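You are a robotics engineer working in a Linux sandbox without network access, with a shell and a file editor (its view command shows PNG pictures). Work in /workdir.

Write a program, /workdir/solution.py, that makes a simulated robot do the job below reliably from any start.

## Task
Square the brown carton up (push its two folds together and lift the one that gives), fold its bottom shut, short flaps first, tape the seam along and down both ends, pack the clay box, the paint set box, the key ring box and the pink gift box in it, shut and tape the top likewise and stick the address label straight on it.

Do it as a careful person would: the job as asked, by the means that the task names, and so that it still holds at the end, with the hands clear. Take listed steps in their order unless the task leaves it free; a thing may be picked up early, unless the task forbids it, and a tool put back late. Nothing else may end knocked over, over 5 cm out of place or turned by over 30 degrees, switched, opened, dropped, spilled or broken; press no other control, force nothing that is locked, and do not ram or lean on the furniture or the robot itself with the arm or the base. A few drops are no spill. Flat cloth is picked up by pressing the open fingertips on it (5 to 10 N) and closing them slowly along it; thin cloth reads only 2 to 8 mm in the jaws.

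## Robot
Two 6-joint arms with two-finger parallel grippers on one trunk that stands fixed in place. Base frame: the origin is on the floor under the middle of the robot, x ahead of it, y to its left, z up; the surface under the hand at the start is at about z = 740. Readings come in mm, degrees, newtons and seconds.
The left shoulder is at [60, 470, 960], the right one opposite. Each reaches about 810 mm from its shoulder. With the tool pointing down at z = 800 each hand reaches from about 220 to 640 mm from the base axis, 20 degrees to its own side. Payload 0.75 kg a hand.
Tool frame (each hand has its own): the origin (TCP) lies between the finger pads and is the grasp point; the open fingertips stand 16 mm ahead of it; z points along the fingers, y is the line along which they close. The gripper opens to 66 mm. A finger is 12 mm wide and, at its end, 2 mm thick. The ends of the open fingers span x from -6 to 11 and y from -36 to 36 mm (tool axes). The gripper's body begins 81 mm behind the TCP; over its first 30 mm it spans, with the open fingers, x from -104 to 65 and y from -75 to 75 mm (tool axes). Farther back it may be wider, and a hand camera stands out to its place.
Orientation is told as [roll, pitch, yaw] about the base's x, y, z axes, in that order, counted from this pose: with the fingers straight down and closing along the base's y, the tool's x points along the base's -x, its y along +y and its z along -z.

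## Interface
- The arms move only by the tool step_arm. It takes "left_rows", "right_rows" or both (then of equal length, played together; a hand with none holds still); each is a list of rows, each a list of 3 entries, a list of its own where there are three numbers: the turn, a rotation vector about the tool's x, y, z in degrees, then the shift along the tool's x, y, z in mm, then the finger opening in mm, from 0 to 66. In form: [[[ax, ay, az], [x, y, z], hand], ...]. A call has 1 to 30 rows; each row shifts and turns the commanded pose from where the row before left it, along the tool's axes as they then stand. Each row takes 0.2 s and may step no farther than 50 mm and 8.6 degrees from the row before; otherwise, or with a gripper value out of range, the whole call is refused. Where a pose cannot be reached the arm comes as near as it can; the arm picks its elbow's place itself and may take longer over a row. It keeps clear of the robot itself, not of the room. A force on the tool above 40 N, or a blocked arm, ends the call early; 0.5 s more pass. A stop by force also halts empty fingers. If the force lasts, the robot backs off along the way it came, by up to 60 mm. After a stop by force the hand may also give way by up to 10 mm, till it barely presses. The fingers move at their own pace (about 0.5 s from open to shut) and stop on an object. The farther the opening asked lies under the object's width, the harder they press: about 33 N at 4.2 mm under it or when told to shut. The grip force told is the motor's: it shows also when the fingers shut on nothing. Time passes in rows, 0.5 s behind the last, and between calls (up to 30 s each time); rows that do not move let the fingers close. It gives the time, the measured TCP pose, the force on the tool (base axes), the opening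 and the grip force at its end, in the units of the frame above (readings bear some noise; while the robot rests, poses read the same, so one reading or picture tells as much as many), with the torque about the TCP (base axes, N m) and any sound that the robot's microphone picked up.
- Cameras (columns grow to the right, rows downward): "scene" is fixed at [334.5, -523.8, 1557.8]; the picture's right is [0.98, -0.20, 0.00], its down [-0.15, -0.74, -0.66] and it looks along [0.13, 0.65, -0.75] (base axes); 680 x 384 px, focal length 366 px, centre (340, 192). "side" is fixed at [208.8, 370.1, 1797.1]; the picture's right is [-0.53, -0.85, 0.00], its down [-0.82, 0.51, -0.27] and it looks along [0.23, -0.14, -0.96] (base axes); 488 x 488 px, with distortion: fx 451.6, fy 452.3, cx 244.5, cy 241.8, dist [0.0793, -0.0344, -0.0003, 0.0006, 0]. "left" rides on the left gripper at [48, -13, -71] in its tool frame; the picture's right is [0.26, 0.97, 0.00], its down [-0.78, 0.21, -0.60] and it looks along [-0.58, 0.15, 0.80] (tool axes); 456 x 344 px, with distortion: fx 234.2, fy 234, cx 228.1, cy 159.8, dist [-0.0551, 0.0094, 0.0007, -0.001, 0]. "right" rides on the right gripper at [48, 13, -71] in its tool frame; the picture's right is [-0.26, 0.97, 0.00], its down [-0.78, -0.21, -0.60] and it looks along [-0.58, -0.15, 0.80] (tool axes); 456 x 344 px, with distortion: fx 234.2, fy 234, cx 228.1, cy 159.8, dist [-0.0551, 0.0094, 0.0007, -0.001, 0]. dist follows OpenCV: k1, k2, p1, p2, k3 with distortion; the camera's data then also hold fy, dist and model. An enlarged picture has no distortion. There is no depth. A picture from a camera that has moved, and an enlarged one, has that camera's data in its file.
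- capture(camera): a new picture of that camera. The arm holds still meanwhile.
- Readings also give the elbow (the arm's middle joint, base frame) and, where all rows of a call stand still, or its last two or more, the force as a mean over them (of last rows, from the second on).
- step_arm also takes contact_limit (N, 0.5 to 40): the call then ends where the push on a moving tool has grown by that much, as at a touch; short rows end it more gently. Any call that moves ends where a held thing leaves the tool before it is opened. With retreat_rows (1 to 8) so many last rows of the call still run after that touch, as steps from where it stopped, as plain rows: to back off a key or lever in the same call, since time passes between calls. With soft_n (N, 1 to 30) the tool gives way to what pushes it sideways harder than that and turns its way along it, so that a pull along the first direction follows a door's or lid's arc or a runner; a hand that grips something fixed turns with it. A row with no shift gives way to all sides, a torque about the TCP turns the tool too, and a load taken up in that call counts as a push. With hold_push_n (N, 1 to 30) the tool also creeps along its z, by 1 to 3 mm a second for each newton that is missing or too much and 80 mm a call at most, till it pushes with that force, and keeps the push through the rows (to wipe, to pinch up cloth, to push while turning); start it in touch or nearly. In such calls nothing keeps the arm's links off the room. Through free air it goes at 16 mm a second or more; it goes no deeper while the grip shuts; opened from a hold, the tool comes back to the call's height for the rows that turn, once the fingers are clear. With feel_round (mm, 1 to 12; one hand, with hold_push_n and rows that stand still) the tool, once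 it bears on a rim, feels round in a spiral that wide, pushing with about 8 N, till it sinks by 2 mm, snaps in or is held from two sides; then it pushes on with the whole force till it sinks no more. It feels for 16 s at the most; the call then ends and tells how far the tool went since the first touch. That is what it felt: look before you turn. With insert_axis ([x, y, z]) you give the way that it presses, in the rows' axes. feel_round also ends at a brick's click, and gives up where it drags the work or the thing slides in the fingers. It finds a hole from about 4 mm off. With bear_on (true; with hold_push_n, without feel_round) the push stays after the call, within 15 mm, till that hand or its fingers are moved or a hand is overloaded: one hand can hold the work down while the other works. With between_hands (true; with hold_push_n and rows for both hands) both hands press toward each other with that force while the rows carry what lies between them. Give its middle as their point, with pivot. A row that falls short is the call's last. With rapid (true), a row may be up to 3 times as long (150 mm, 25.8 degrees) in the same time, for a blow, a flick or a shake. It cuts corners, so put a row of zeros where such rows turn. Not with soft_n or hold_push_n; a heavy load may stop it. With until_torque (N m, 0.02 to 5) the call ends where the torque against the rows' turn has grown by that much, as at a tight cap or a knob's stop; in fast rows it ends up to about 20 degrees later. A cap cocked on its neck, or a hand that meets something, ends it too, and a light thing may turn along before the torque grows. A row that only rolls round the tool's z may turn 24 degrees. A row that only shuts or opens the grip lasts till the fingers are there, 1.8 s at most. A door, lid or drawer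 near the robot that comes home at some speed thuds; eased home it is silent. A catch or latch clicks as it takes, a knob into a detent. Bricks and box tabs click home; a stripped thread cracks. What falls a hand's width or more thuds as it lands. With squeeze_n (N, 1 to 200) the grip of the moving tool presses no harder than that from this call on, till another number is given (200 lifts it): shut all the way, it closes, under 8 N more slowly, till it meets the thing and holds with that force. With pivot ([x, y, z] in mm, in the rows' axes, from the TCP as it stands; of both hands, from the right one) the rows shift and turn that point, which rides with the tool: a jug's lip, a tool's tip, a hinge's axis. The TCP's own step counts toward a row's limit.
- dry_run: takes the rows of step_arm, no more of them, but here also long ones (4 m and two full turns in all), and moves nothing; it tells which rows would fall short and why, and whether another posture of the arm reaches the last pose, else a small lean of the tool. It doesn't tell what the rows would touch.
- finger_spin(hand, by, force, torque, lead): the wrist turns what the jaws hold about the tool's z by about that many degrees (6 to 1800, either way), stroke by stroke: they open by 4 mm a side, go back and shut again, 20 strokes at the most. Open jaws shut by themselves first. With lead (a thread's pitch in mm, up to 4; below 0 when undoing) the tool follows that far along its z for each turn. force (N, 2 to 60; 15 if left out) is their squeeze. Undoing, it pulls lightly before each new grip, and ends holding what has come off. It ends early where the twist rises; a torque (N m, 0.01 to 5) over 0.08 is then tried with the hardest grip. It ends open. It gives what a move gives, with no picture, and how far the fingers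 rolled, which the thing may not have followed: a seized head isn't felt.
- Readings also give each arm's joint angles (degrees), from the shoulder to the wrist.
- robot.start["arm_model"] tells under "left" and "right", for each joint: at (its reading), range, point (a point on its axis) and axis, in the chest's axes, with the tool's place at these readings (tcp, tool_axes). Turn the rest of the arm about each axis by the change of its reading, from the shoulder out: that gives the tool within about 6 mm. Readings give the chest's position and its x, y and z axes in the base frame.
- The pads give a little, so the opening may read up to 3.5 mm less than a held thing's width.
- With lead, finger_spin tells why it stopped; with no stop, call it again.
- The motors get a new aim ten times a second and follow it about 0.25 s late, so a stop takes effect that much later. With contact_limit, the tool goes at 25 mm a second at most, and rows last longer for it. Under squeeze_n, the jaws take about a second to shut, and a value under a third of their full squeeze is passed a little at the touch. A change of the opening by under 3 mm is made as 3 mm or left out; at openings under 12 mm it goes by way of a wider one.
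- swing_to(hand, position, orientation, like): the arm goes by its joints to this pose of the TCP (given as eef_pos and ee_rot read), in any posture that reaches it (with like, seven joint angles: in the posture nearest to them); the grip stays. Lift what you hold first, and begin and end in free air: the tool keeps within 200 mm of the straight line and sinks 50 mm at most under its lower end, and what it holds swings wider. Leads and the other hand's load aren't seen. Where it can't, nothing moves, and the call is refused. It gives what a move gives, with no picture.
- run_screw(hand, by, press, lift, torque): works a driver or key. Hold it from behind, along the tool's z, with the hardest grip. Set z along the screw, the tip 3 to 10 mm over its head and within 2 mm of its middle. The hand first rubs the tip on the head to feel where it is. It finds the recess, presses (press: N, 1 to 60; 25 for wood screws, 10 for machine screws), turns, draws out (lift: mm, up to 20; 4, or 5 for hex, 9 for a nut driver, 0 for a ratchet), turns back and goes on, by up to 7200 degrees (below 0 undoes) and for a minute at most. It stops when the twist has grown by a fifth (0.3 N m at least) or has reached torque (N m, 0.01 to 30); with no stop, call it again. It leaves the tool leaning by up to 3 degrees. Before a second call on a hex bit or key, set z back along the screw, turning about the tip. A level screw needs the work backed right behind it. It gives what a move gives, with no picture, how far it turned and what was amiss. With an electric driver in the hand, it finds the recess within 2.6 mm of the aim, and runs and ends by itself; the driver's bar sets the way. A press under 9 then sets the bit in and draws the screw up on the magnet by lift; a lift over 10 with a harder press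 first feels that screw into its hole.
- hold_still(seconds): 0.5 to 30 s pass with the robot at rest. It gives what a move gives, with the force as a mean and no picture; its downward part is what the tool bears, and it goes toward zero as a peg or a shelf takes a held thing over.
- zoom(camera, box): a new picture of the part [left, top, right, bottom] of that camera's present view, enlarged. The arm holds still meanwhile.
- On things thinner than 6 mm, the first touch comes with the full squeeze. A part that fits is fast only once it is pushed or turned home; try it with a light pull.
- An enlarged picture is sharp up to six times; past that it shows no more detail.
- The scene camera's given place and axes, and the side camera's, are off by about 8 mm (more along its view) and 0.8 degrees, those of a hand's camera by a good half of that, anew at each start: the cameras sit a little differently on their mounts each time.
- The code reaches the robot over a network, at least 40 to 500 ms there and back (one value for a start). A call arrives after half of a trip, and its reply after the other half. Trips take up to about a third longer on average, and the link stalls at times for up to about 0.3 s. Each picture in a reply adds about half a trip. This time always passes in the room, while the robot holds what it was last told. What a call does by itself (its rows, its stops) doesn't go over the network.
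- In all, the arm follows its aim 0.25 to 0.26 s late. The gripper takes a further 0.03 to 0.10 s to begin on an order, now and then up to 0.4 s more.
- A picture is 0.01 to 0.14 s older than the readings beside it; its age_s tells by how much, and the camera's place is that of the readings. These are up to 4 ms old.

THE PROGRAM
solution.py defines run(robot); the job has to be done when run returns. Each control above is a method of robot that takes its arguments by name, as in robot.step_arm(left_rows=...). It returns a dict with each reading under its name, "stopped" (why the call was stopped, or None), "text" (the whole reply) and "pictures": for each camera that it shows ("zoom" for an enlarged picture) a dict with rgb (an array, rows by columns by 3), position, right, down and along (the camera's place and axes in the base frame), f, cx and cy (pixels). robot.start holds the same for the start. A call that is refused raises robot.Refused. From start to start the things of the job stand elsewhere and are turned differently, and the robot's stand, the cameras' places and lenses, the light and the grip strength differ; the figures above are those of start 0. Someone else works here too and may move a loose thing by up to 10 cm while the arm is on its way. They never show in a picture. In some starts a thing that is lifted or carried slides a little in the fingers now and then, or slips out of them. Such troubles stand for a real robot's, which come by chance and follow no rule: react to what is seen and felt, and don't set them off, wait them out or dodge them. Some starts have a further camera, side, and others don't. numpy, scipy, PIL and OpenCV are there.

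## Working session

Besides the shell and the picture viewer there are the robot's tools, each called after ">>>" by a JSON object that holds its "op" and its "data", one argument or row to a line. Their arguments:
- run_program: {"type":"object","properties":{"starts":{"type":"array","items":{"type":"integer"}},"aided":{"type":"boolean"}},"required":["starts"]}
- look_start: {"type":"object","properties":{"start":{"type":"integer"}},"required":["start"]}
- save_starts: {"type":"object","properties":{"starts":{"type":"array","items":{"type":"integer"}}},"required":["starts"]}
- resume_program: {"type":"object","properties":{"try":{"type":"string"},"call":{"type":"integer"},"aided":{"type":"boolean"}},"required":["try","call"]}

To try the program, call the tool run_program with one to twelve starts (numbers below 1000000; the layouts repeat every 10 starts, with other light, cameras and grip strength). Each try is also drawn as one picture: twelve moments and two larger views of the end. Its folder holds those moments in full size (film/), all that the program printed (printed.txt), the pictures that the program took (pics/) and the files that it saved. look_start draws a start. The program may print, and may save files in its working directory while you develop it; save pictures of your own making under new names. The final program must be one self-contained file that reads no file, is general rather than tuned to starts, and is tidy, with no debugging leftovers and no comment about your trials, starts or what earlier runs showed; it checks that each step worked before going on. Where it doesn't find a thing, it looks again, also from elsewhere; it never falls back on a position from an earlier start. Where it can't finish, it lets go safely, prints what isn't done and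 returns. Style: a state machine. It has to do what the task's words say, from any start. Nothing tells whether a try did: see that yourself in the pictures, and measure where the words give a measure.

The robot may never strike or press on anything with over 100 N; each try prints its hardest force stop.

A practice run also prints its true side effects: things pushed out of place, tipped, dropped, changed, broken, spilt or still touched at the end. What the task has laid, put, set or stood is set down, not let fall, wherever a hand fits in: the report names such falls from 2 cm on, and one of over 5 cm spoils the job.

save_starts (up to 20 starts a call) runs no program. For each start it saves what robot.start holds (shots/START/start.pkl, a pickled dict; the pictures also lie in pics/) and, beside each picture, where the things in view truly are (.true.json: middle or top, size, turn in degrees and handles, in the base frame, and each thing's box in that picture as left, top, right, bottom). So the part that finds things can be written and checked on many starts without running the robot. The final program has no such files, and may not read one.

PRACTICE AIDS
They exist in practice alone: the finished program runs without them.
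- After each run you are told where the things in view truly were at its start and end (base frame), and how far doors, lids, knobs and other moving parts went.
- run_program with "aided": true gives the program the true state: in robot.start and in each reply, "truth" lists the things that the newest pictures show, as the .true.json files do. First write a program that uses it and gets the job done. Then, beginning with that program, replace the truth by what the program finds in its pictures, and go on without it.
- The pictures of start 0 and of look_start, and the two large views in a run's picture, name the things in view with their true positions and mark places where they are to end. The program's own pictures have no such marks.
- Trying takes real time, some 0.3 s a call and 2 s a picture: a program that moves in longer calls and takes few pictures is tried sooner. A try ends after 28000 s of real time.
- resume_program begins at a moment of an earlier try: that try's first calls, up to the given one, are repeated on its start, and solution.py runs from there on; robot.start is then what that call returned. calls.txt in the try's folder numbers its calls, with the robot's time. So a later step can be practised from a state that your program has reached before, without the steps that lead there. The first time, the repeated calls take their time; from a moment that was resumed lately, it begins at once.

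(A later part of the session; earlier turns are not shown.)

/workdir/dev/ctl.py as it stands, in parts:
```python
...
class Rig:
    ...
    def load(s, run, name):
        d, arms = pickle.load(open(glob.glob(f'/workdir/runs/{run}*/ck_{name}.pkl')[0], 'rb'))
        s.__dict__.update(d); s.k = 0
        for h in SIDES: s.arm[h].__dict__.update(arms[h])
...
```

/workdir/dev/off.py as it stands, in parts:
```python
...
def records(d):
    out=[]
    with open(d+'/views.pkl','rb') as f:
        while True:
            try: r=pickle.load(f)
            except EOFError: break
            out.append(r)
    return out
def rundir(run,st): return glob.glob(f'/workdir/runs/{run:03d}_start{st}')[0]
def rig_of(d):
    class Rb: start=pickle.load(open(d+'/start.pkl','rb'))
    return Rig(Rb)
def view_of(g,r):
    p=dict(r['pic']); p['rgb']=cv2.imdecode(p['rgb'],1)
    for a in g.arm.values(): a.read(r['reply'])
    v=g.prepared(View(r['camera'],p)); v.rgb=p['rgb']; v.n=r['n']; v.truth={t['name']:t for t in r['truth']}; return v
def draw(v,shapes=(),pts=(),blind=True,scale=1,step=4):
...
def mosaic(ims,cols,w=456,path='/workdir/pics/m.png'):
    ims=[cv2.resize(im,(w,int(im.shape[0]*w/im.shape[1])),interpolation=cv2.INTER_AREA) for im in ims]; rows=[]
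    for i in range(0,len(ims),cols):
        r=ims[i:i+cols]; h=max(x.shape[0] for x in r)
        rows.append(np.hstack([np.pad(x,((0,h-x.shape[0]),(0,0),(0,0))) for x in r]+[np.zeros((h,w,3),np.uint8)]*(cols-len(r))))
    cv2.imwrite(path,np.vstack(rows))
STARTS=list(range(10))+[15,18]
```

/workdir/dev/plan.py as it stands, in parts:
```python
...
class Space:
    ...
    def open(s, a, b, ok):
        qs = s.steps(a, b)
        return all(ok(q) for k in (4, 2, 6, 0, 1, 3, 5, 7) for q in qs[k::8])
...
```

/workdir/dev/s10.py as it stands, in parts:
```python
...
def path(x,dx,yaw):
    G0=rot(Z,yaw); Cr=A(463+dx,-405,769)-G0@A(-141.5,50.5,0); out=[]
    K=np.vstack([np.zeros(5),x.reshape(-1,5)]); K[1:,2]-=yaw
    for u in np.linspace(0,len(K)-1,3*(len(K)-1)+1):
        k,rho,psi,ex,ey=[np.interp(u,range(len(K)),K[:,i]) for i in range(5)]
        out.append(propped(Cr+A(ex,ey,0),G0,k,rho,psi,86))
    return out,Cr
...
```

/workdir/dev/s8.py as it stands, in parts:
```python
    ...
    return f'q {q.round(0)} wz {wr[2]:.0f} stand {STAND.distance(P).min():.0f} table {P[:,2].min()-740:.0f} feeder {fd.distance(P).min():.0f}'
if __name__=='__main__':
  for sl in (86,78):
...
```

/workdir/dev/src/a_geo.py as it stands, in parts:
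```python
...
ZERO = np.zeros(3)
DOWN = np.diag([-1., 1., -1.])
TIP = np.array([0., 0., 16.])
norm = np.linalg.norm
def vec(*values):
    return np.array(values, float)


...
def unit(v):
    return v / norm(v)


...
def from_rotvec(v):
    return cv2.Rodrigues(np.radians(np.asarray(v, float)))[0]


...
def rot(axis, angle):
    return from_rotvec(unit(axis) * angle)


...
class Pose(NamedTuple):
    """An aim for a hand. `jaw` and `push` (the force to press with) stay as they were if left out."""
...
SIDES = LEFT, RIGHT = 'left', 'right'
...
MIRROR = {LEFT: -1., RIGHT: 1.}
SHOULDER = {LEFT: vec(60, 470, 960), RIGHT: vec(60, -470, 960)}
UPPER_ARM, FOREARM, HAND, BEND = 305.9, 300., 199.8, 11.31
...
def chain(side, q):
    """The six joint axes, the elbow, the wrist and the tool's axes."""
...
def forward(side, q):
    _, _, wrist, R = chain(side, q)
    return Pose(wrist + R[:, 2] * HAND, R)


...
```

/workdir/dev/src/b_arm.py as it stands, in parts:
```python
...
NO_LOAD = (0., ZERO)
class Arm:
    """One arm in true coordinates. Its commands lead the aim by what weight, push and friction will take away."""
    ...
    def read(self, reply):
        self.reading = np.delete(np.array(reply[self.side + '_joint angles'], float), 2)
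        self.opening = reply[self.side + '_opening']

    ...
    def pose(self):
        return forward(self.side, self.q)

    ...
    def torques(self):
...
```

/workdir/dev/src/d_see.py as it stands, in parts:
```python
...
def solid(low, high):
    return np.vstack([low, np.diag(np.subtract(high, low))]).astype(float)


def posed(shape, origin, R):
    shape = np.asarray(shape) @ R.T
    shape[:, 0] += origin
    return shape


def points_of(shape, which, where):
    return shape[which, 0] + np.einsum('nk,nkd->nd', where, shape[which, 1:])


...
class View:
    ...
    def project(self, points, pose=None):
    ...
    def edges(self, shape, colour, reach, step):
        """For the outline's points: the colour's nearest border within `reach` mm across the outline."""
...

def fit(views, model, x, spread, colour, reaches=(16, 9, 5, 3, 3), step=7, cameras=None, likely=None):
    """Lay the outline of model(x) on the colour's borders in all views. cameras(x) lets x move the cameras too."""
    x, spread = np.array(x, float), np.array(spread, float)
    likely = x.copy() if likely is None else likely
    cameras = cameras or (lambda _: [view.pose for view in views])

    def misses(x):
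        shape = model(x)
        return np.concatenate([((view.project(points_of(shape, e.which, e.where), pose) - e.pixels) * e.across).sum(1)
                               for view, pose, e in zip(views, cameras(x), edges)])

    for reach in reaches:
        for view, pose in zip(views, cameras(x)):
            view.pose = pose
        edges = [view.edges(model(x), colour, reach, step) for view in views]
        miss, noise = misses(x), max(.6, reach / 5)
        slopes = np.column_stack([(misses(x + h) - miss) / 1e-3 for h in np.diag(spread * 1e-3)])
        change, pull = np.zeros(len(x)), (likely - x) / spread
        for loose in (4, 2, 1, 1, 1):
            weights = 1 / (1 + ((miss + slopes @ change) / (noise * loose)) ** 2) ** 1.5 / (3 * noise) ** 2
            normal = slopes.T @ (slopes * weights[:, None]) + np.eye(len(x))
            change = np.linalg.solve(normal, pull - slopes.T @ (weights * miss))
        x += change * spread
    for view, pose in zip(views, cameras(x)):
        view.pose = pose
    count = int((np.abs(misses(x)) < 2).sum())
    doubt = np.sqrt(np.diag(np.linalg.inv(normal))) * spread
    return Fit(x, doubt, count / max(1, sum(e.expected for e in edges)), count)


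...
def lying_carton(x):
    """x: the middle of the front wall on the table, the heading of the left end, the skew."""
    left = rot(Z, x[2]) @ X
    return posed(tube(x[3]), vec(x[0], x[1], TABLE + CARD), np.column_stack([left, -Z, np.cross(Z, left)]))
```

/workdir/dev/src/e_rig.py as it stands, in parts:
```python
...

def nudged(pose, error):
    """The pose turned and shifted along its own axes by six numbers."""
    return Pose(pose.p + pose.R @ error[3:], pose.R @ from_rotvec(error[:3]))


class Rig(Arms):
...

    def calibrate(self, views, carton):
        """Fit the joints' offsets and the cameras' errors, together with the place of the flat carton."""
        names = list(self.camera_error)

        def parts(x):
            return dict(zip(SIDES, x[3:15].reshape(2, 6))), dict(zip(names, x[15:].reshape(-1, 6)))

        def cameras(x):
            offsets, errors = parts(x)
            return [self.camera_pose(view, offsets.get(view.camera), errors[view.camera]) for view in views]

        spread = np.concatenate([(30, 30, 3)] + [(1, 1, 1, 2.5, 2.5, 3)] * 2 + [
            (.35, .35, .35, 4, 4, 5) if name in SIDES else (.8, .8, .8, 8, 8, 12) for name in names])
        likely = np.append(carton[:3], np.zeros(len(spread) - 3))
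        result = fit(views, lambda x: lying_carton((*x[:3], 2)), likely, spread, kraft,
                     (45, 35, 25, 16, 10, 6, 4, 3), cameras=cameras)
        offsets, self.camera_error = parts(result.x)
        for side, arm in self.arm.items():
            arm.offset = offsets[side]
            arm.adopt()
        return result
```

View /workdir/pics/m.png

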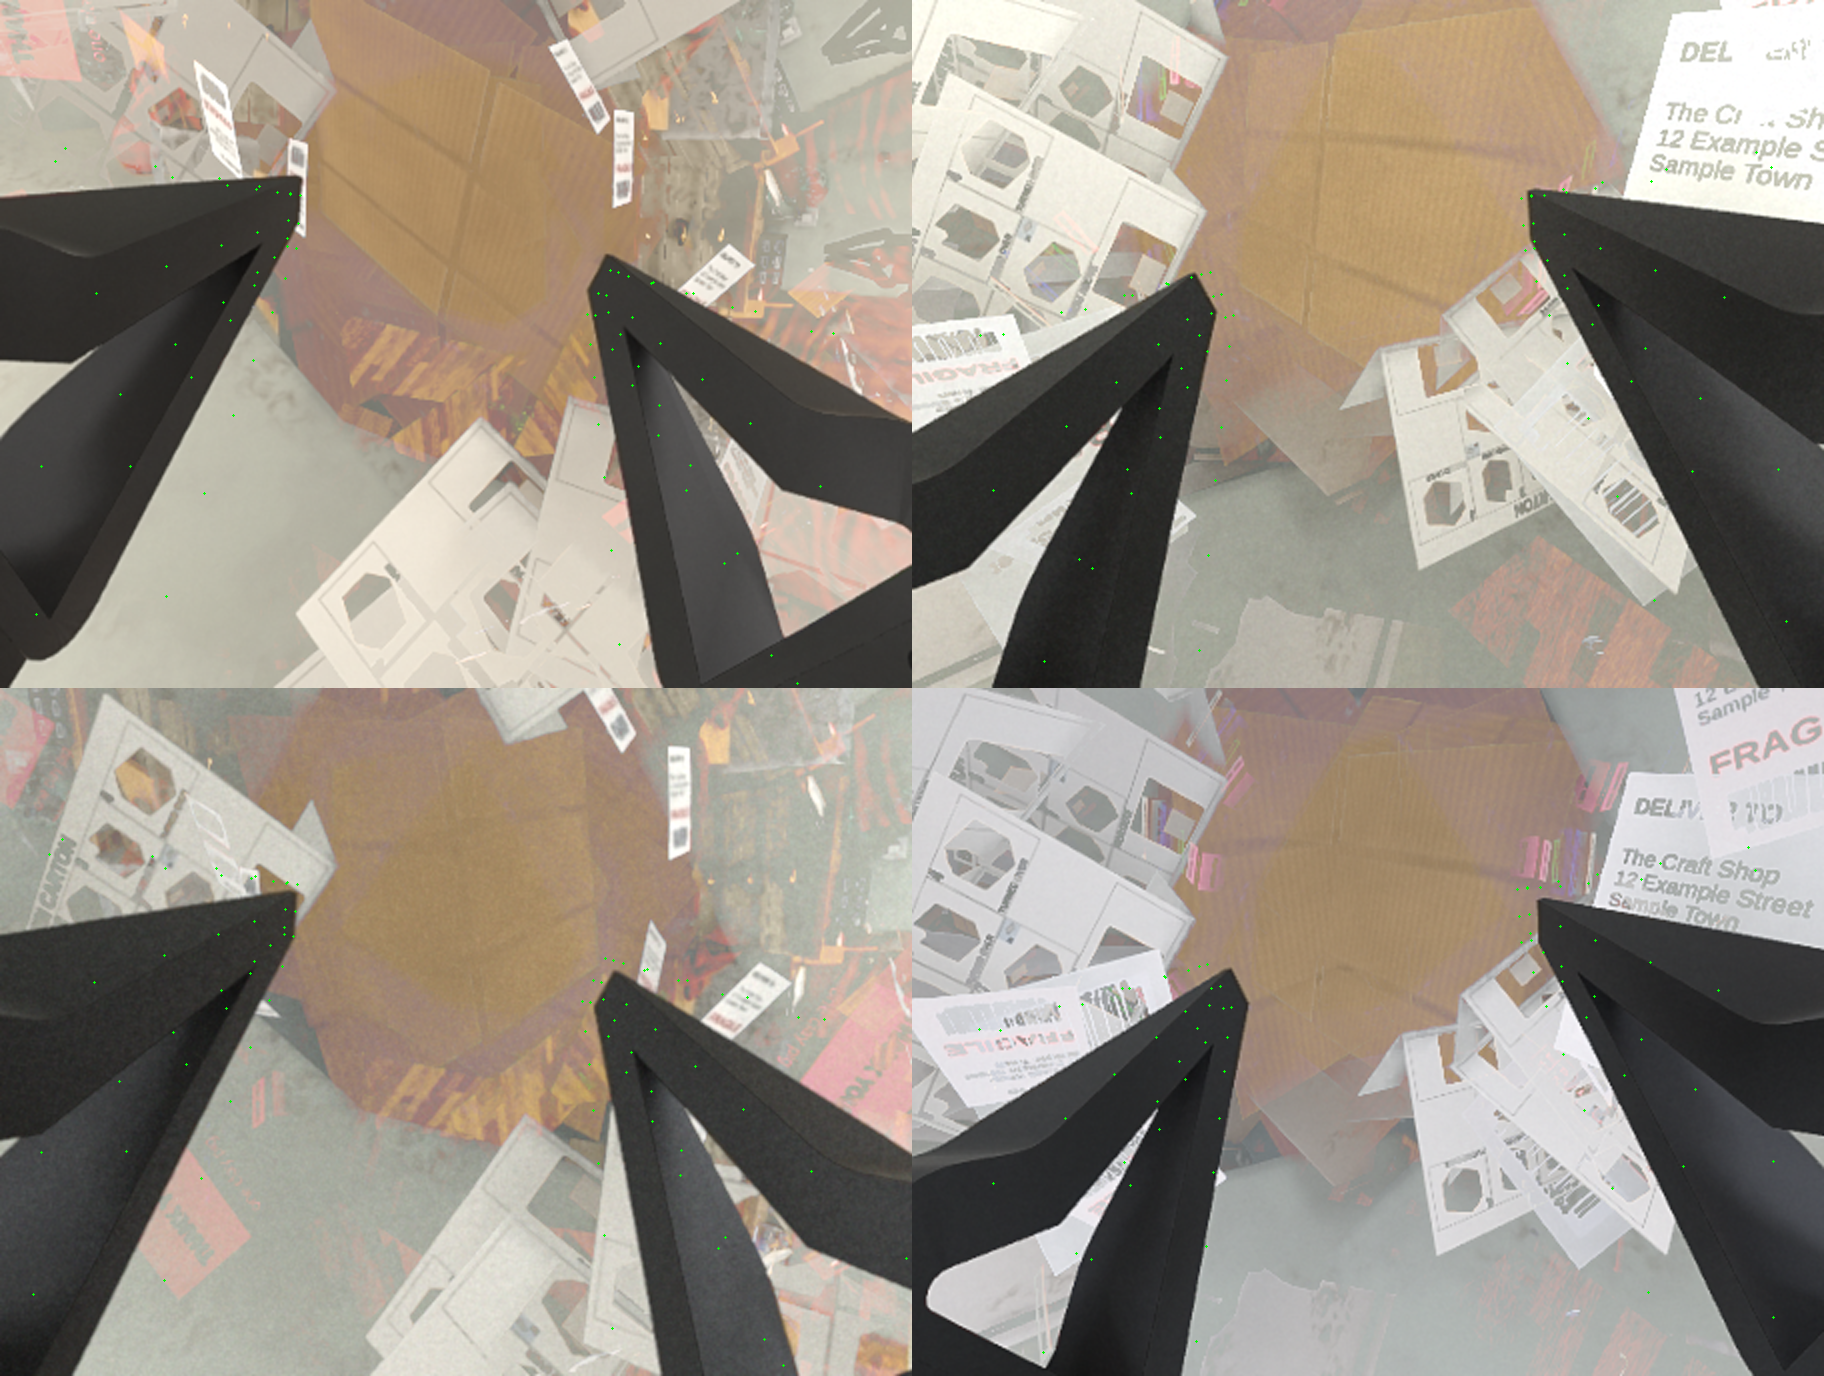

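```bash
cd /workdir/dev; cat > v5.py <<'EOF'
exec(open('off.py').read())
# fingertip corners per start/hand + truth-constrained calibration
out={}
def corners(V,h):
    bright=np.max([v.light for v in V],0); v=V[0]; pose=forward(h,v.reading); res=[]
    big=cv2.resize(bright,None,fx=4,fy=4,interpolation=cv2.INTER_CUBIC)
    for sg in (1,-1):
        tip,back=v.project(np.array([[0,sg*33,16],[0,sg*45,-20]])@pose.R.T+pose.p)
        ys,xs=np.mgrid[int(tip[1]*4-120):int(tip[1]*4+120),int(tip[0]*4-120):int(tip[0]*4+120)]
        patch=big[ys,xs]; level=np.percentile(patch,5)+28
        P=(np.column_stack([xs[patch<level],ys[patch<level]])+.5)/4
        d=unit(tip-back); n=vec(-d[1],d[0])
        for k in (-.7,.7,0):
            sc=P@unit(d+k*n); res.append(P[sc>sc.max()-.5].mean(0))
    return np.array(res)
ims=[]
for st in STARTS:
    d=rundir(89,st); g=rig_of(d); R=records(d)
    V=[view_of(g,r) for r in R if r['state']=='cal']
    T={t['name']:t for r in R for t in r['truth']}['brown carton']
    C={h:corners([v for v in V if v.camera==h],h) for h in SIDES}
    x0=vec(*T['centre'][:2],T['yaw']+180,2)
    f=g.calibrate(V,x0)
    print(st,f.x[:3]-x0[:3],round(f.share,2),f.count); 
    for h in SIDES:
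        print('  ',h,g.arm[h].offset,g.camera_error[h],g.mount[h].p)
        v=[v for v in V if v.camera==h][0]
        out[st,h]=dict(C=C[h],mount=g.mount[h][:2],err=g.camera_error[h],f=v.focus,c=v.centre,lens=v.lens)
        if st<3:
            im=cv2.resize(np.max([u.rgb for u in V if u.camera==h],0)[60:200,120:340,::-1].copy(),None,fx=4,fy=4,interpolation=cv2.INTER_CUBIC)
            for p in (C[h]-vec(120,60))*4: cv2.circle(im,(int(p[0]),int(p[1])),2,(0,255,0),-1)
            ims.append(im)
pickle.dump(out,open('/tmp/tips.pkl','wb')); mosaic(ims[:4],2,660)
EOF
time python3 v5.py
```

```text
0 [3.25 1.99 0.65] 0.95 2867
   left [-1.86 -0.55  0.2   4.14  0.7  -0.13] [ 0.03 -0.08 -0.06  0.3   0.9   1.34] [ 47.35 -12.91 -71.2 ]
   right [ 0.29  0.42 -0.53  0.1  -1.46 -1.53] [ 0.09  0.03 -0.01  0.41 -2.04  7.36] [ 47.34  12.76 -70.58]
1 [ 2.4   0.57 -0.02] 0.96 2996
   left [ 0.52  0.45 -0.43 -1.27 -0.27 -2.1 ] [ 0.    0.09  0.1   0.41 -5.4   4.71] [ 48.08 -11.85 -71.86]
   right [-0.69 -0.48  0.73  1.58 -1.12 -3.4 ] [ 0.36 -0.72 -0.57 -2.71 -1.51 -1.47] [ 48.03  13.81 -70.31]
2 [ 3.7  -1.58 -0.3 ] 0.96 2786
   left [ 0.36  0.33 -0.19 -0.22 -1.61  4.31] [-0.25 -0.04 -0.1  -0.18  1.19  8.14] [ 48.81 -12.71 -71.91]
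   right [-0.76 -0.35  0.19  1.13 -0.   -0.63] [ 0.04  0.14  0.06  3.88 -3.48  1.46] [ 48.94  12.86 -70.57]
3 [-1.25  1.37  0.69] 0.92 2799
   left [-0.21  0.55 -0.49  0.02  1.49 -1.28] [-0.08  0.37  0.3   0.12 -5.11  0.17] [ 47.68 -13.28 -71.94]
   right [ 0.47  0.08 -0.25 -0.91  0.72 -0.49] [ 0.21  0.17  0.13 -1.19  0.81 10.3 ] [ 47.    11.86 -70.49]
4 [ 2.04 -2.33 -0.19] 0.98 3041
   left [-0.25 -0.29  0.44  1.21 -1.44  1.01] [-0.34 -0.3  -0.24 -0.97 -3.21  8.45] [ 48.45 -13.08 -71.41]
   right [ 0.71  0.23 -0.07 -2.55 -0.2   0.73] [ 0.16  0.36  0.29 -0.77 -2.86  3.04] [ 48.33  12.38 -70.35]
5 [ 1.91 -6.09 -0.39] 0.97 2768
   left [ 0.55  0.06  0.03  0.34 -1.87 -0.38] [ 0.04 -0.04 -0.02 -1.04 -0.74  5.26] [ 48.08 -13.27 -71.84]
   right [ 0.76  0.43 -0.04 -4.07  0.56 -0.92] [ 0.17 -0.15 -0.14  2.39 -1.36 -0.02] [ 48.21  11.99 -70.19]
6 [-2.2   0.71 -0.24] 0.92 2799
   left [-0.23  0.2   0.07  0.02  0.68  0.53] [-0.03  0.13  0.07  2.46 -0.32  7.29] [ 48.48 -12.83 -71.48]
   right [ 0.34 -0.13 -0.16  0.05  0.28  1.44] [ 0.09 -0.24 -0.15 -0.43  0.6  -0.14] [ 48.84  12.79 -70.55]
7 [6.4  3.31 0.11] 0.94 2765
   left [-0.88 -0.09  0.27  1.03 -0.76  0.27] [-0.24  0.43  0.3   2.55 -4.12 -5.42] [ 47.56 -13.06 -71.75]
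   right [ 0.13  0.   -0.26  0.67 -1.58 -1.74] [ 0.43  0.48  0.34 -1.76  2.5   0.28] [ 46.99  12.42 -70.55]
8 [5.5  3.73 0.33] 0.9 2665
   left [ 0.61  0.47 -0.26 -3.66 -0.57  2.05] [ 0.17 -0.26 -0.2  -4.14 -1.76  6.58] [ 48.48 -13.15 -71.56]
   right [ 1.08 -0.09 -0.2  -0.67 -3.47  0.25] [-0.33 -0.12 -0.1   1.71  1.15  7.03] [ 48.62  11.85 -70.26]
9 [ 2.31 -2.64 -0.6 ] 0.95 2897
   left [-0.16  0.32 -0.52  1.88 -1.1   0.16] [ 0.15  0.13  0.11 -2.76 -2.83 -1.71] [ 48.81 -12.49 -72.03]
   right [-1.82 -0.16 -0.01  3.22  1.3   4.71] [ 0.3  -0.43 -0.24  0.74  0.79  8.22] [ 49.04  13.07 -70.46]
15 [ 2.87 -6.24 -0.49] 0.97 2870
   left [ 0.5   0.02  0.09  0.35 -1.89 -0.25] [-0.57 -0.42 -0.27 -4.51 -0.84 -1.4 ] [ 47.31 -13.18 -71.98]
   right [ 0.78  0.37 -0.02 -4.06  0.58 -1.16] [-0.02  0.05  0.01  0.99 -0.28 -4.53] [ 47.32  11.78 -70.5 ]
18 [5.37 5.11 0.22] 0.85 2236
   left [ 0.57  1.02 -0.67 -3.7  -0.38  2.16] [ 0.03  0.2   0.14 -2.8  -5.48 -5.43] [ 48.73 -12.05 -71.69]
   right [ 1.06  0.05 -0.28 -0.82 -3.51  0.98] [-0.05 -0.16 -0.08 -2.64  1.99 -3.58] [ 48.89  13.26 -70.41]
real	0m33.957s
user	0m43.984s
sys	0m0.128s
```

View /workdir/pics/m.png

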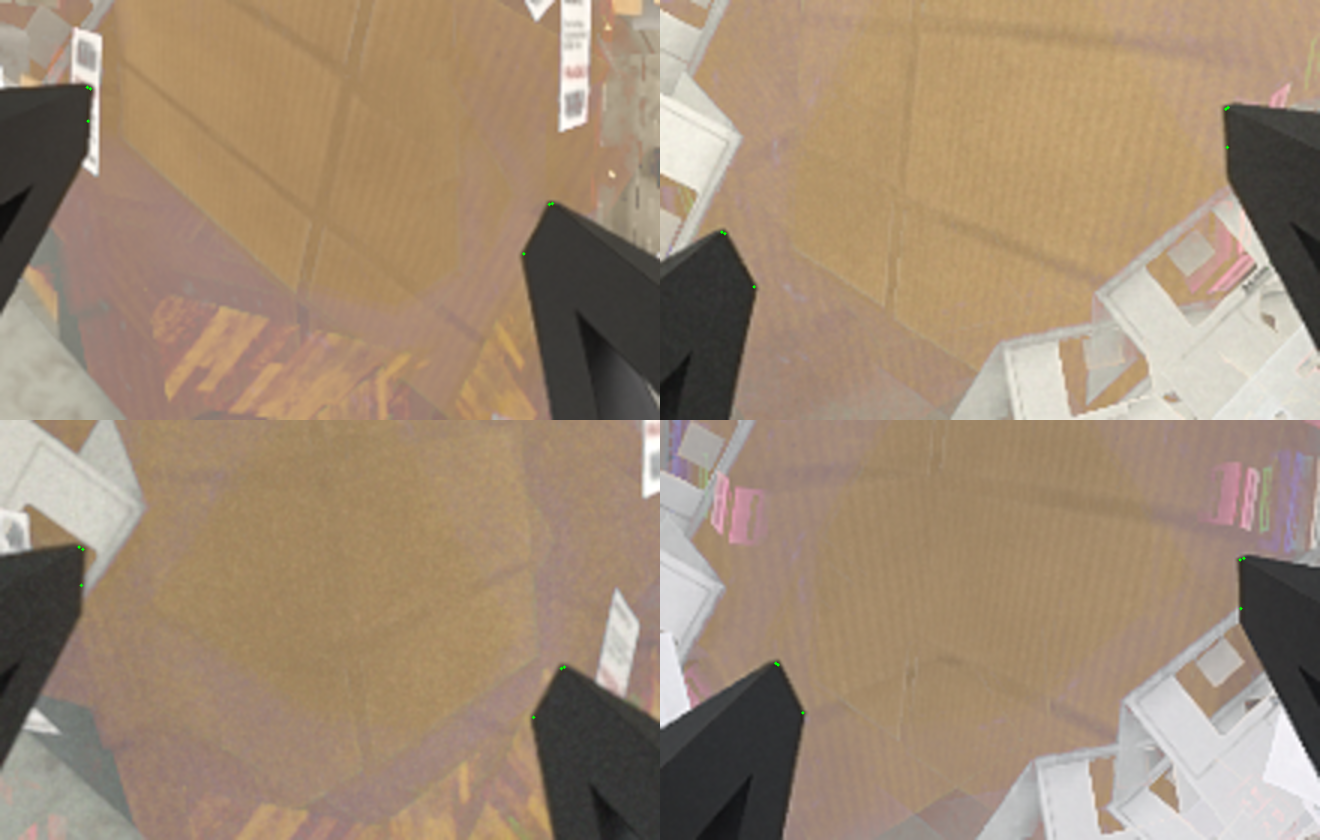

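```bash
cd /workdir/dev; cat > v6.py <<'EOF'
exec(open('off.py').read())
from scipy.optimize import least_squares
D=pickle.load(open('/tmp/tips.pkl','rb'))
class V0(View):
    def __init__(s,d): s.focus,s.centre,s.lens=d['f'],d['c'],d['lens']
keys=list(D)
def res(x):
    r=[]
    for i,k in enumerate(keys):
        d=D[k]; e=x[6+6*i:12+6*i]; cam=nudged(Pose(*d['mount']),e); m=-MIRROR[k[1]]
        P=np.array([x[:3],x[3:6]])*vec(1,m,1); U=d['C'][[2,5]][::int(m)]
        r+=[((V0(d).project(P,cam)-U)/.5).ravel(),(e-d['err'])/vec(.25,.25,.25,2.5,2.5,3)]
    return np.concatenate(r)
x=np.concatenate([[-6,34,16,-6,-34,16]]+[D[k]['err'] for k in keys]); s=least_squares(res,x); print(s.x[:6]); r=s.fun.reshape(len(keys),-1)
print(np.sqrt((r**2).mean(0)))
for i,k in enumerate(keys): print(k,s.x[6+6*i:12+6*i],s.x[6+6*i:12+6*i]-D[k]['err'])
EOF
time python3 v6.py
```

```text
[ 11.36  28.36   8.63   7.3  -33.02  17.85]
[0.14 0.58 0.13 0.58 0.07 0.19 0.85 0.28 0.36 0.36]
(0, 'left') [ 0.02 -0.05 -0.14  0.99  1.28 -0.11] [-0.01  0.03 -0.08  0.68  0.38 -1.45]
(0, 'right') [ 0.09 -0.    0.16  0.15 -2.74  7.03] [ 0.   -0.03  0.16 -0.26 -0.7  -0.34]
(1, 'left') [-0.01  0.1  -0.05 -0.55 -4.98  4.19] [-0.01  0.01 -0.15 -0.96  0.42 -0.52]
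(1, 'right') [ 0.39 -0.69 -0.86 -3.36 -2.87 -0.39] [ 0.03  0.03 -0.29 -0.65 -1.36  1.07]
(2, 'left') [-0.25 -0.06  0.07  0.58  1.18 10.01] [ 0.01 -0.02  0.17  0.77 -0.01  1.87]
(2, 'right') [ 0.04  0.14  0.01  3.55 -3.17  0.66] [-0.    0.   -0.05 -0.33  0.31 -0.8 ]
(3, 'left') [-0.08  0.36  0.49  0.7  -4.48  0.53] [-0.   -0.02  0.19  0.58  0.64  0.36]
(3, 'right') [ 0.22  0.16  0.28 -0.33 -0.26  7.5 ] [ 0.01 -0.01  0.15  0.86 -1.07 -2.8 ]
(4, 'left') [-0.33 -0.32 -0.14 -0.7  -3.86  8.43] [ 0.01 -0.01  0.1   0.27 -0.65 -0.02]
(4, 'right') [ 0.17  0.37  0.24 -0.83 -3.49  3.08] [ 0.01  0.01 -0.05 -0.06 -0.63  0.04]
(5, 'left') [ 0.05 -0.04  0.02 -0.47 -1.08  5.94] [ 0.01  0.    0.04  0.57 -0.34  0.68]
(5, 'right') [ 0.17 -0.14 -0.14  3.05 -1.38 -0.01] [ 0.    0.01  0.    0.66 -0.02  0.02]
(6, 'left') [-0.05  0.2  -0.24  2.64 -0.08  8.95] [-0.02  0.07 -0.31  0.18  0.24  1.66]
(6, 'right') [ 0.05 -0.28  0.1   0.09  2.14  0.22] [-0.04 -0.04  0.25  0.53  1.54  0.36]
(7, 'left') [-0.22  0.39  0.45  1.46 -4.96 -5.5 ] [ 0.02 -0.04  0.16 -1.09 -0.84 -0.08]
(7, 'right') [ 0.44  0.46  0.41 -1.86  1.65 -0.71] [ 0.01 -0.02  0.07 -0.1  -0.86 -0.99]
(8, 'left') [ 0.14 -0.21 -0.4  -3.44 -0.42  6.44] [-0.03  0.05 -0.21  0.7   1.34 -0.15]
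(8, 'right') [-0.31  0.07 -0.82  3.15  3.23  5.04] [ 0.02  0.19 -0.72  1.44  2.08 -1.99]
(9, 'left') [ 0.14  0.11  0.14 -3.23 -2.46 -0.54] [-0.01 -0.01  0.03 -0.47  0.36  1.17]
(9, 'right') [ 0.29 -0.48 -0.04 -0.18  0.78  8.23] [-0.01 -0.06  0.2  -0.92 -0.02  0.01]
(15, 'left') [-0.55 -0.4  -0.28 -3.52 -1.71 -2.07] [ 0.01  0.02 -0.01  0.99 -0.87 -0.66]
(15, 'right') [ 0.    0.07 -0.05  1.63 -1.69 -3.83] [ 0.02  0.02 -0.05  0.64 -1.41  0.7 ]
(18, 'left') [-0.    0.22 -0.07 -3.37 -4.22 -4.21] [-0.03  0.02 -0.21 -0.56  1.26  1.21]
(18, 'right') [-0.06 -0.17 -0.06 -2.81  2.2  -2.99] [-0.01 -0.01  0.02 -0.17  0.22  0.59]
real	0m1.705s
user	0m2.521s
sys	0m0.079s
```

```bash
cd /workdir/dev; cat > v7.py <<'EOF'
exec(open('off.py').read())
D=pickle.load(open('/tmp/tips.pkl','rb'))
def torq(side,q):
    a=Arm.__new__(Arm); a.side=side; a.posture=q; a.load=NO_LOAD; a.spot=TIP; a.aim=Pose(ZERO,DOWN,66,ZERO); return a.torques()
NAMES=['sx','sy','sz','tx','ty','f2','f3','f4','f5','L1','L2','L3']
SP=dict(sx=3,sy=3,sz=3,tx=.3,ty=.3,f2=.1,f3=.2,f4=.5,f5=.5,L1=2,L2=2,L3=2)
def cam(g,v,off,err,N):
    h=v.camera; q=v.reading+off+vec(0,N['f2'],N['f3'],N['f4'],N['f5'],0)*v.tq
    _,e,w,R=chain(h,q); p=w+R[:,2]*(HAND+N['L3'])+unit(e-SHOULDER[h])*N['L1']+unit(w-e)*N['L2']
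    T=from_rotvec((N['tx'],N['ty'],0)); p=SHOULDER[h]+T@(p-SHOULDER[h])+vec(N['sx'],N['sy'],N['sz']); R=T@R
    return nudged(Pose(p+R@g.mount[h].p,R@g.mount[h].R),err)
from scipy.optimize import least_squares
data={}
for st in STARTS:
    d=rundir(89,st); g=rig_of(d); R=records(d)
    V=[view_of(g,r) for r in R if r['state']=='cal']
    T={t['name']:t for r in R for t in r['truth']}['brown carton']
    x0=vec(*T['centre'][:2],T['yaw']+180,2); f=g.calibrate(V,x0); sh=lying_carton((*f.x[:3],2))
    V=[v for v in V if v.camera in SIDES]
    for v in V:
        v.e=v.edges(sh,kraft,3,7); v.tq=torq(v.camera,v.reading)
        for k in ('light','red','green','blue','blind','inks','rgb'): delattr(v,k)
    g.robot=None; g.fixed=None; g.reply=None
    data[st]=(g,V,x0,f)
pickle.dump(data,open('/tmp/cal.pkl','wb'))
EOF
time python3 v7.py
cat > v8.py <<'EOF'
src=open('v7.py').read(); exec(src[:src.index('data={}')])
data=pickle.load(open('/tmp/cal.pkl','rb'))
def solve(st,extra,pin=False,tips=True,shape=False):
    g,V,x0,f=data[st]; n=len(extra)
    sp=np.concatenate([(.3,.3,.15) if pin else (30,30,3),(1,1,1,1,1) if shape else (1e-3,)*5]+[np.concatenate([(1,1,1,2.5,2.5,3),(.35,.35,.35,4,4,5),[SP[k] for k in extra]])]*2)
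    def res(u):
        x=u*sp; sh=lying_carton((*(x0[:3]+x[:3]),2+x[3])); r=[]; sh[:,0,2]+=x[5]
        for i,h in enumerate(SIDES):
            y=x[8+(12+n)*i:][:12+n]; N=dict.fromkeys(NAMES,0.); N.update(zip(extra,y[12:]))
            for v in V:
                if v.camera==h:
                    e=v.e; m=((v.project(points_of(sh,e.which,e.where),cam(g,v,y[:6],y[6:12],N))-e.pixels)*e.across).sum(1)+x[4]+x[6]*norm(e.across,axis=1)
                    r.append(m)
        m=np.concatenate(r); out=[np.arcsinh(m/.6)*.6/1.8,u]
        for i,h in enumerate(SIDES):
            y=x[8+(12+n)*i:][:12+n]; d=D[st,h]; v=[v for v in V if v.camera==h][0]
            out.append((v.project(np.array([[8,32.4,16],[8,-32.4,16]]),nudged(g.mount[h],y[6:12]))-d['C'][[2,5]]).ravel()/.8*tips)
        res.m=m; return np.concatenate(out)
    u=np.concatenate([f.x[:3]-x0[:3],np.zeros(5)]+[np.concatenate([g.arm[h].offset,g.camera_error[h],np.zeros(n)]) for h in SIDES])/sp
    for it in range(4):
        r=res(u); J=np.column_stack([(res(u+e*1e-4)-r)/1e-4 for e in np.eye(len(u))]); u=u-np.linalg.lstsq(J,r,rcond=None)[0]
    r=res(u); return u*sp,r@r,np.median(np.abs(res.m))
if __name__=='__main__':
  for st in (0,5,15,8,7):
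    for name,kw in (('base',dict(extra=[])),('pin',dict(extra=[],pin=True)),('shape',dict(extra=[],shape=True)),('pin sh',dict(extra=NAMES[:5],pin=True,shape=True)),('pin flex',dict(extra=NAMES[5:9],pin=True,shape=True)),('pin len',dict(extra=NAMES[9:],pin=True,shape=True))):
        x,c,m=solve(st,**kw); n=len(kw['extra']); print(st,name,round(c),round(m,2),x[:7],x[20:20+n],x[32+n:])
EOF
time python3 v8.py
```

```text
0 base 301 0.51 [3.33 2.52 0.73 0.   0.   0.   0.  ] [] []
0 pin 372 0.54 [ 0.91  0.68  0.54  0.   -0.    0.   -0.  ] [] []
0 shape 281 0.46 [ 3.92  2.48  0.73  0.16  0.88  1.09 -0.29] [] []
0 pin sh 207 0.34 [ 0.06 -0.01  0.12 -0.13  0.28  0.41  0.13] [-0.28  4.07 -0.43 -0.62  0.1 ] [-5.64 -2.66 -3.18  0.12  0.1 ]
0 pin flex 274 0.39 [ 0.18  0.24  0.47  0.14  0.44  2.12 -0.29] [ 0.03 -0.12 -0.26 -0.18] [ 0.07 -0.08  0.32  0.45]
0 pin len 270 0.39 [ 0.03  0.14  0.48  0.15  0.63  1.91 -0.13] [-0.8  -1.14 -1.57] [-3.39 -1.67 -4.34]
5 base 220 0.37 [ 2.36 -6.36 -0.4  -0.   -0.    0.   -0.  ] [] []
5 pin 384 0.57 [ 0.64 -1.95 -0.09 -0.   -0.    0.   -0.  ] [] []
5 shape 211 0.35 [ 2.14 -6.06 -0.41 -0.24  0.05  1.   -0.09] [] []
5 pin sh 207 0.35 [ 0.04 -0.06 -0.04  0.02 -0.22  0.23  0.05] [-5.65  2.69 -1.57 -0.26 -0.09] [ 1.44  3.73 -0.43 -0.16 -0.17]
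5 pin flex 273 0.45 [ 0.25 -0.76 -0.08 -0.48 -0.26  1.2   0.05] [0.06 0.09 0.27 0.07] [-0.02 -0.1  -0.28  0.12]
5 pin len 236 0.39 [ 0.22 -0.29 -0.08 -0.4   0.02  1.23 -0.07] [-2.56 -2.12 -3.83] [1.32 1.72 2.23]
15 base 236 0.41 [ 3.06 -6.06 -0.5  -0.   -0.    0.   -0.  ] [] []
15 pin 394 0.6 [ 0.7  -1.78 -0.12 -0.   -0.    0.   -0.  ] [] []
15 shape 228 0.4 [ 2.81 -5.81 -0.52 -0.23  0.12  0.44 -0.19] [] []
15 pin sh 226 0.4 [ 0.05 -0.05 -0.08 -0.11 -0.13  0.14 -0.05] [-6.41  2.02 -0.15 -0.21 -0.01] [ 1.38  2.71 -0.99 -0.05 -0.17]
15 pin flex 280 0.45 [ 0.33 -0.6  -0.13 -0.43 -0.13  0.61 -0.14] [0.07 0.08 0.24 0.08] [-0.02 -0.17 -0.27  0.18]
15 pin len 241 0.39 [ 0.24 -0.21 -0.14 -0.36  0.34  0.84 -0.23] [-3.39 -2.05 -4.42] [1.15 1.68 0.38]
8 base 307 0.53 [5.73 3.32 0.38 0.   0.   0.   0.  ] [] []
8 pin 419 0.66 [ 1.12  0.77  0.25  0.   -0.    0.   -0.  ] [] []
8 shape 265 0.47 [ 6.38  3.35  0.39  0.24 -0.08  1.78  0.36] [] []
8 pin sh 269 0.45 [ 0.14  0.03  0.11  0.12 -0.35  0.54  0.41] [-4.65 -2.35 -2.42 -0.05 -0.07] [-8.96 -0.98 -2.38  0.11  0.13]
8 pin flex 321 0.52 [ 0.61  0.22  0.18  0.43 -0.88  2.81  0.29] [ 0.01 -0.03 -0.24 -0.15] [ 0.08 -0.05  0.23  0.26]
8 pin len 302 0.51 [ 0.5   0.17  0.16  0.35 -1.63  1.45  0.65] [-1.63  0.46  1.49] [-4.17 -1.93 -1.46]
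7 base 236 0.46 [6.32 3.1  0.17 0.   0.   0.   0.  ] [] []
7 pin 400 0.59 [ 1.76  0.79  0.18  0.   -0.    0.   -0.  ] [] []
7 shape 233 0.44 [ 6.59  3.17  0.23  0.13  0.24  0.05 -0.01] [] []
7 pin sh 207 0.36 [ 0.12  0.02  0.08  0.07 -0.28  0.25  0.31] [-4.04  0.99 -2.35 -0.11 -0.49] [-7.72 -3.1   0.17  0.37  0.12]
7 pin flex 270 0.42 [ 0.73  0.16  0.02  0.08 -0.88  1.94  0.19] [ 0.02  0.06  0.01 -0.22] [0.1  0.03 0.05 0.07]
7 pin len 244 0.41 [ 0.34  0.07  0.07  0.19 -0.28  1.77  0.06] [-1.15 -1.02 -1.6 ] [-2.77 -3.25 -3.46]
real	0m38.381s
user	0m48.156s
sys	0m0.292s

real	0m13.186s
user	0m25.059s
sys	0m0.056s
```

```bash
cd /workdir/dev; python3 - <<'EOF'
import re
s=open('src/d_see.py').read()
s=s.replace('''def fit(views, model, x, spread, colour, reaches=(16, 9, 5, 3, 3), step=7, cameras=None, likely=None):
    """Lay the outline of model(x) on the colour's borders in all views. cameras(x) lets x move the cameras too."""
    x, spread = np.array(x, float), np.array(spread, float)
    likely = x.copy() if likely is None else likely
''','''def fit(views, model, x, spread, colour, reaches=(16, 9, 5, 3, 3), step=7, cameras=None, marks=None):
    """Lay the outline of model(x) on the colour's borders in all views, starting from x, which may be off by spread.

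    With cameras(x), x moves the cameras too; marks(x) gives further misses to make small."""
    x, spread = np.array(x, float), np.array(spread, float)
    likely = x.copy()
''')
s=s.replace('''        return np.concatenate([((view.project(points_of(shape, e.which, e.where), pose) - e.pixels) * e.across).sum(1)
                               for view, pose, e in zip(views, cameras(x), edges)])
''','''        return np.concatenate([((view.project(points_of(shape, e.which, e.where), pose) - e.pixels) * e.across).sum(1)
                               for view, pose, e in zip(views, cameras(x), edges)] + ([marks(x)] if marks else []))
''')
open('src/d_see.py','w').write(s)
s=open('src/e_rig.py').read()
s=s.replace('''    def calibrate(self, views, carton):
        """Fit the joints' offsets and the cameras' errors, together with the place of the flat carton."""
        names = list(self.camera_error)
''','''    def fingertips(self, side, views):
        """Pixels of the open fingertips' corners. The fingers are what stays dark in all of a hand's pictures."""
        bright = cv2.resize(np.max([view.light for view in views], 0), None, fx=4, fy=4, interpolation=cv2.INTER_CUBIC)
        pixels = []
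        for corner in TIP_CORNERS:
            tip, root = views[0].project(np.array([corner, corner * vec(0, 1.4, -1.2)]), self.mount[side])
            window = np.mgrid[-130:130, -130:130].reshape(2, -1).T + (tip * 4).astype(int)
            light = bright[window[:, 1], window[:, 0]]
            dark = (window[light < np.percentile(light, 5) + 28] + .5) / 4
            ahead = dark @ unit(tip - root)
            pixels.append(dark[ahead > ahead.max() - .5].mean(0))
        return np.array(pixels)

    def calibrate(self, views, carton):
        """Fit the joints' offsets and the cameras' errors, together with the place of the flat carton."""
        names = list(self.camera_error)
        own = {side: [view for view in views if view.camera == side] for side in SIDES}
        tips = {side: self.fingertips(side, own[side]) for side in SIDES}
''')
s=s.replace('''        spread = np.concatenate([(30''','''        def marks(x):
            misses = [own[side][0].project(TIP_CORNERS, nudged(self.mount[side], parts(x)[1][side])) - tips[side]
                      for side in SIDES]
            return np.tile(np.ravel(misses) * .4, 30)

        spread = np.concatenate([(30''')
s=s.replace("cameras=cameras)","cameras=cameras, marks=marks)")
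s=s.replace('''def nudged(''','''TIP_CORNERS = np.array([(8, 32.4, 16), (8, -32.4, 16)])


def nudged(''',1)
open('src/e_rig.py','w').write(s)
EOF
cat >> off.py <<'EOF'
def calibrated(st,run=89):
    d=rundir(run,st); g=rig_of(d); R=records(d); fn=f'/tmp/cal_{run}_{st}.pkl'
    if not os.path.exists(fn):
        V=[view_of(g,r) for r in R if r['state']=='cal']
        T={t['name']:t for r in R for t in r['truth']}['brown carton']
        x0=vec(*T['centre'][:2],T['yaw']+180,2); f=g.calibrate(V,x0+vec(12,-15,1,0)); print(st,f.x[:3]-x0[:3],round(f.share,2),f.count,g.camera_error['left'],g.camera_error['right'])
        pickle.dump((g.camera_error,{h:g.arm[h].offset for h in SIDES},f.x[:3]),open(fn,'wb'))
    g.camera_error,off,g.x=pickle.load(open(fn,'rb'))
    for h in SIDES: g.arm[h].offset=off[h]
    g.T={t['name']:t for r in R for t in r['truth']}
    return g,R
def truth_block(t): 
    s=vec(*t['size']); return posed([solid(-s/2,s/2)],vec(*t['centre']),rot(Z,t['yaw']))
BOXN=['clay box','paint set box','key ring box','pink gift box']
EOF
cat > v9.py <<'EOF'
exec(open('off.py').read())
ims=[]
for st in STARTS:
    g,R=calibrated(st)
    V=[view_of(g,r) for r in R if r['state']=='survey' and r['camera']=='left']
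    ims+=[draw(v,[truth_block(g.T[n]) for n in BOXN]) for v in V[:1]]
mosaic(ims,4)
EOF
time python3 v9.py
```

```text
0 [3.19 2.33 0.63] 1.03 3104 [ 0.04 -0.16 -0.13  1.18  1.34  0.8 ] [ 0.01 -0.04  0.15  0.25 -2.76  7.46]
1 [2.59 0.95 0.  ] 1.04 3216 [ 0.04  0.32 -0.04 -0.75 -4.97  4.44] [ 0.23 -0.59 -0.56 -3.82 -2.86 -0.97]
2 [ 4.36 -2.2  -0.36] 1.04 3032 [-0.08 -0.14 -0.03  0.59  1.87  9.55] [ 0.07  0.1   0.2   3.53 -3.17  1.55]
3 [-1.53  0.83  0.76] 1.0 3051 [ 0.06  0.29  0.22  1.07 -4.25  0.77] [-0.01  0.13  0.09 -0.77 -0.71  9.31]
4 [ 2.39 -2.5  -0.21] 1.05 3272 [-0.4  -0.31 -0.28 -0.72 -3.9   8.81] [ 0.09  0.31  0.4  -0.93 -3.44  3.08]
5 [ 2.34 -6.3  -0.39] 1.06 3004 [ 0.06 -0.1  -0.04 -0.44 -0.86  5.82] [ 0.19 -0.26 -0.11  3.04 -1.27  0.2 ]
6 [-1.7   0.08 -0.14] 0.99 3014 [ 0.12  0.18 -0.09  2.74  0.27  8.49] [ 0.29 -0.3  -0.15 -0.1   2.4  -0.02]
7 [6.2  2.86 0.08] 1.02 3000 [-0.33  0.57  0.28  1.64 -4.96 -5.45] [ 0.29  0.46  0.4  -2.06  1.68 -0.62]
8 [5.76 3.33 0.35] 1.0 2952 [ 0.41 -0.26 -0.32 -3.47 -0.17  7.4 ] [ 0.04 -0.23 -0.19  3.5   4.47  6.7 ]
9 [ 2.61 -2.89 -0.56] 1.03 3123 [ 0.26  0.2   0.08 -3.15 -2.25 -0.76] [ 0.31 -0.44 -0.07 -0.26  0.87  8.43]
15 [ 3.03 -6.02 -0.52] 1.05 3109 [-0.68 -0.5  -0.34 -3.4  -1.72 -1.54] [-0.15  0.01 -0.01  1.4  -1.5  -4.32]
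18 [5.51 4.95 0.28] 0.94 2463 [ 0.17  0.22  0.18 -3.14 -4.49 -4.85] [ 0.02 -0.17 -0.02 -3.12  2.6  -3.43]
real	0m37.005s
user	0m46.853s
sys	0m0.170s
```

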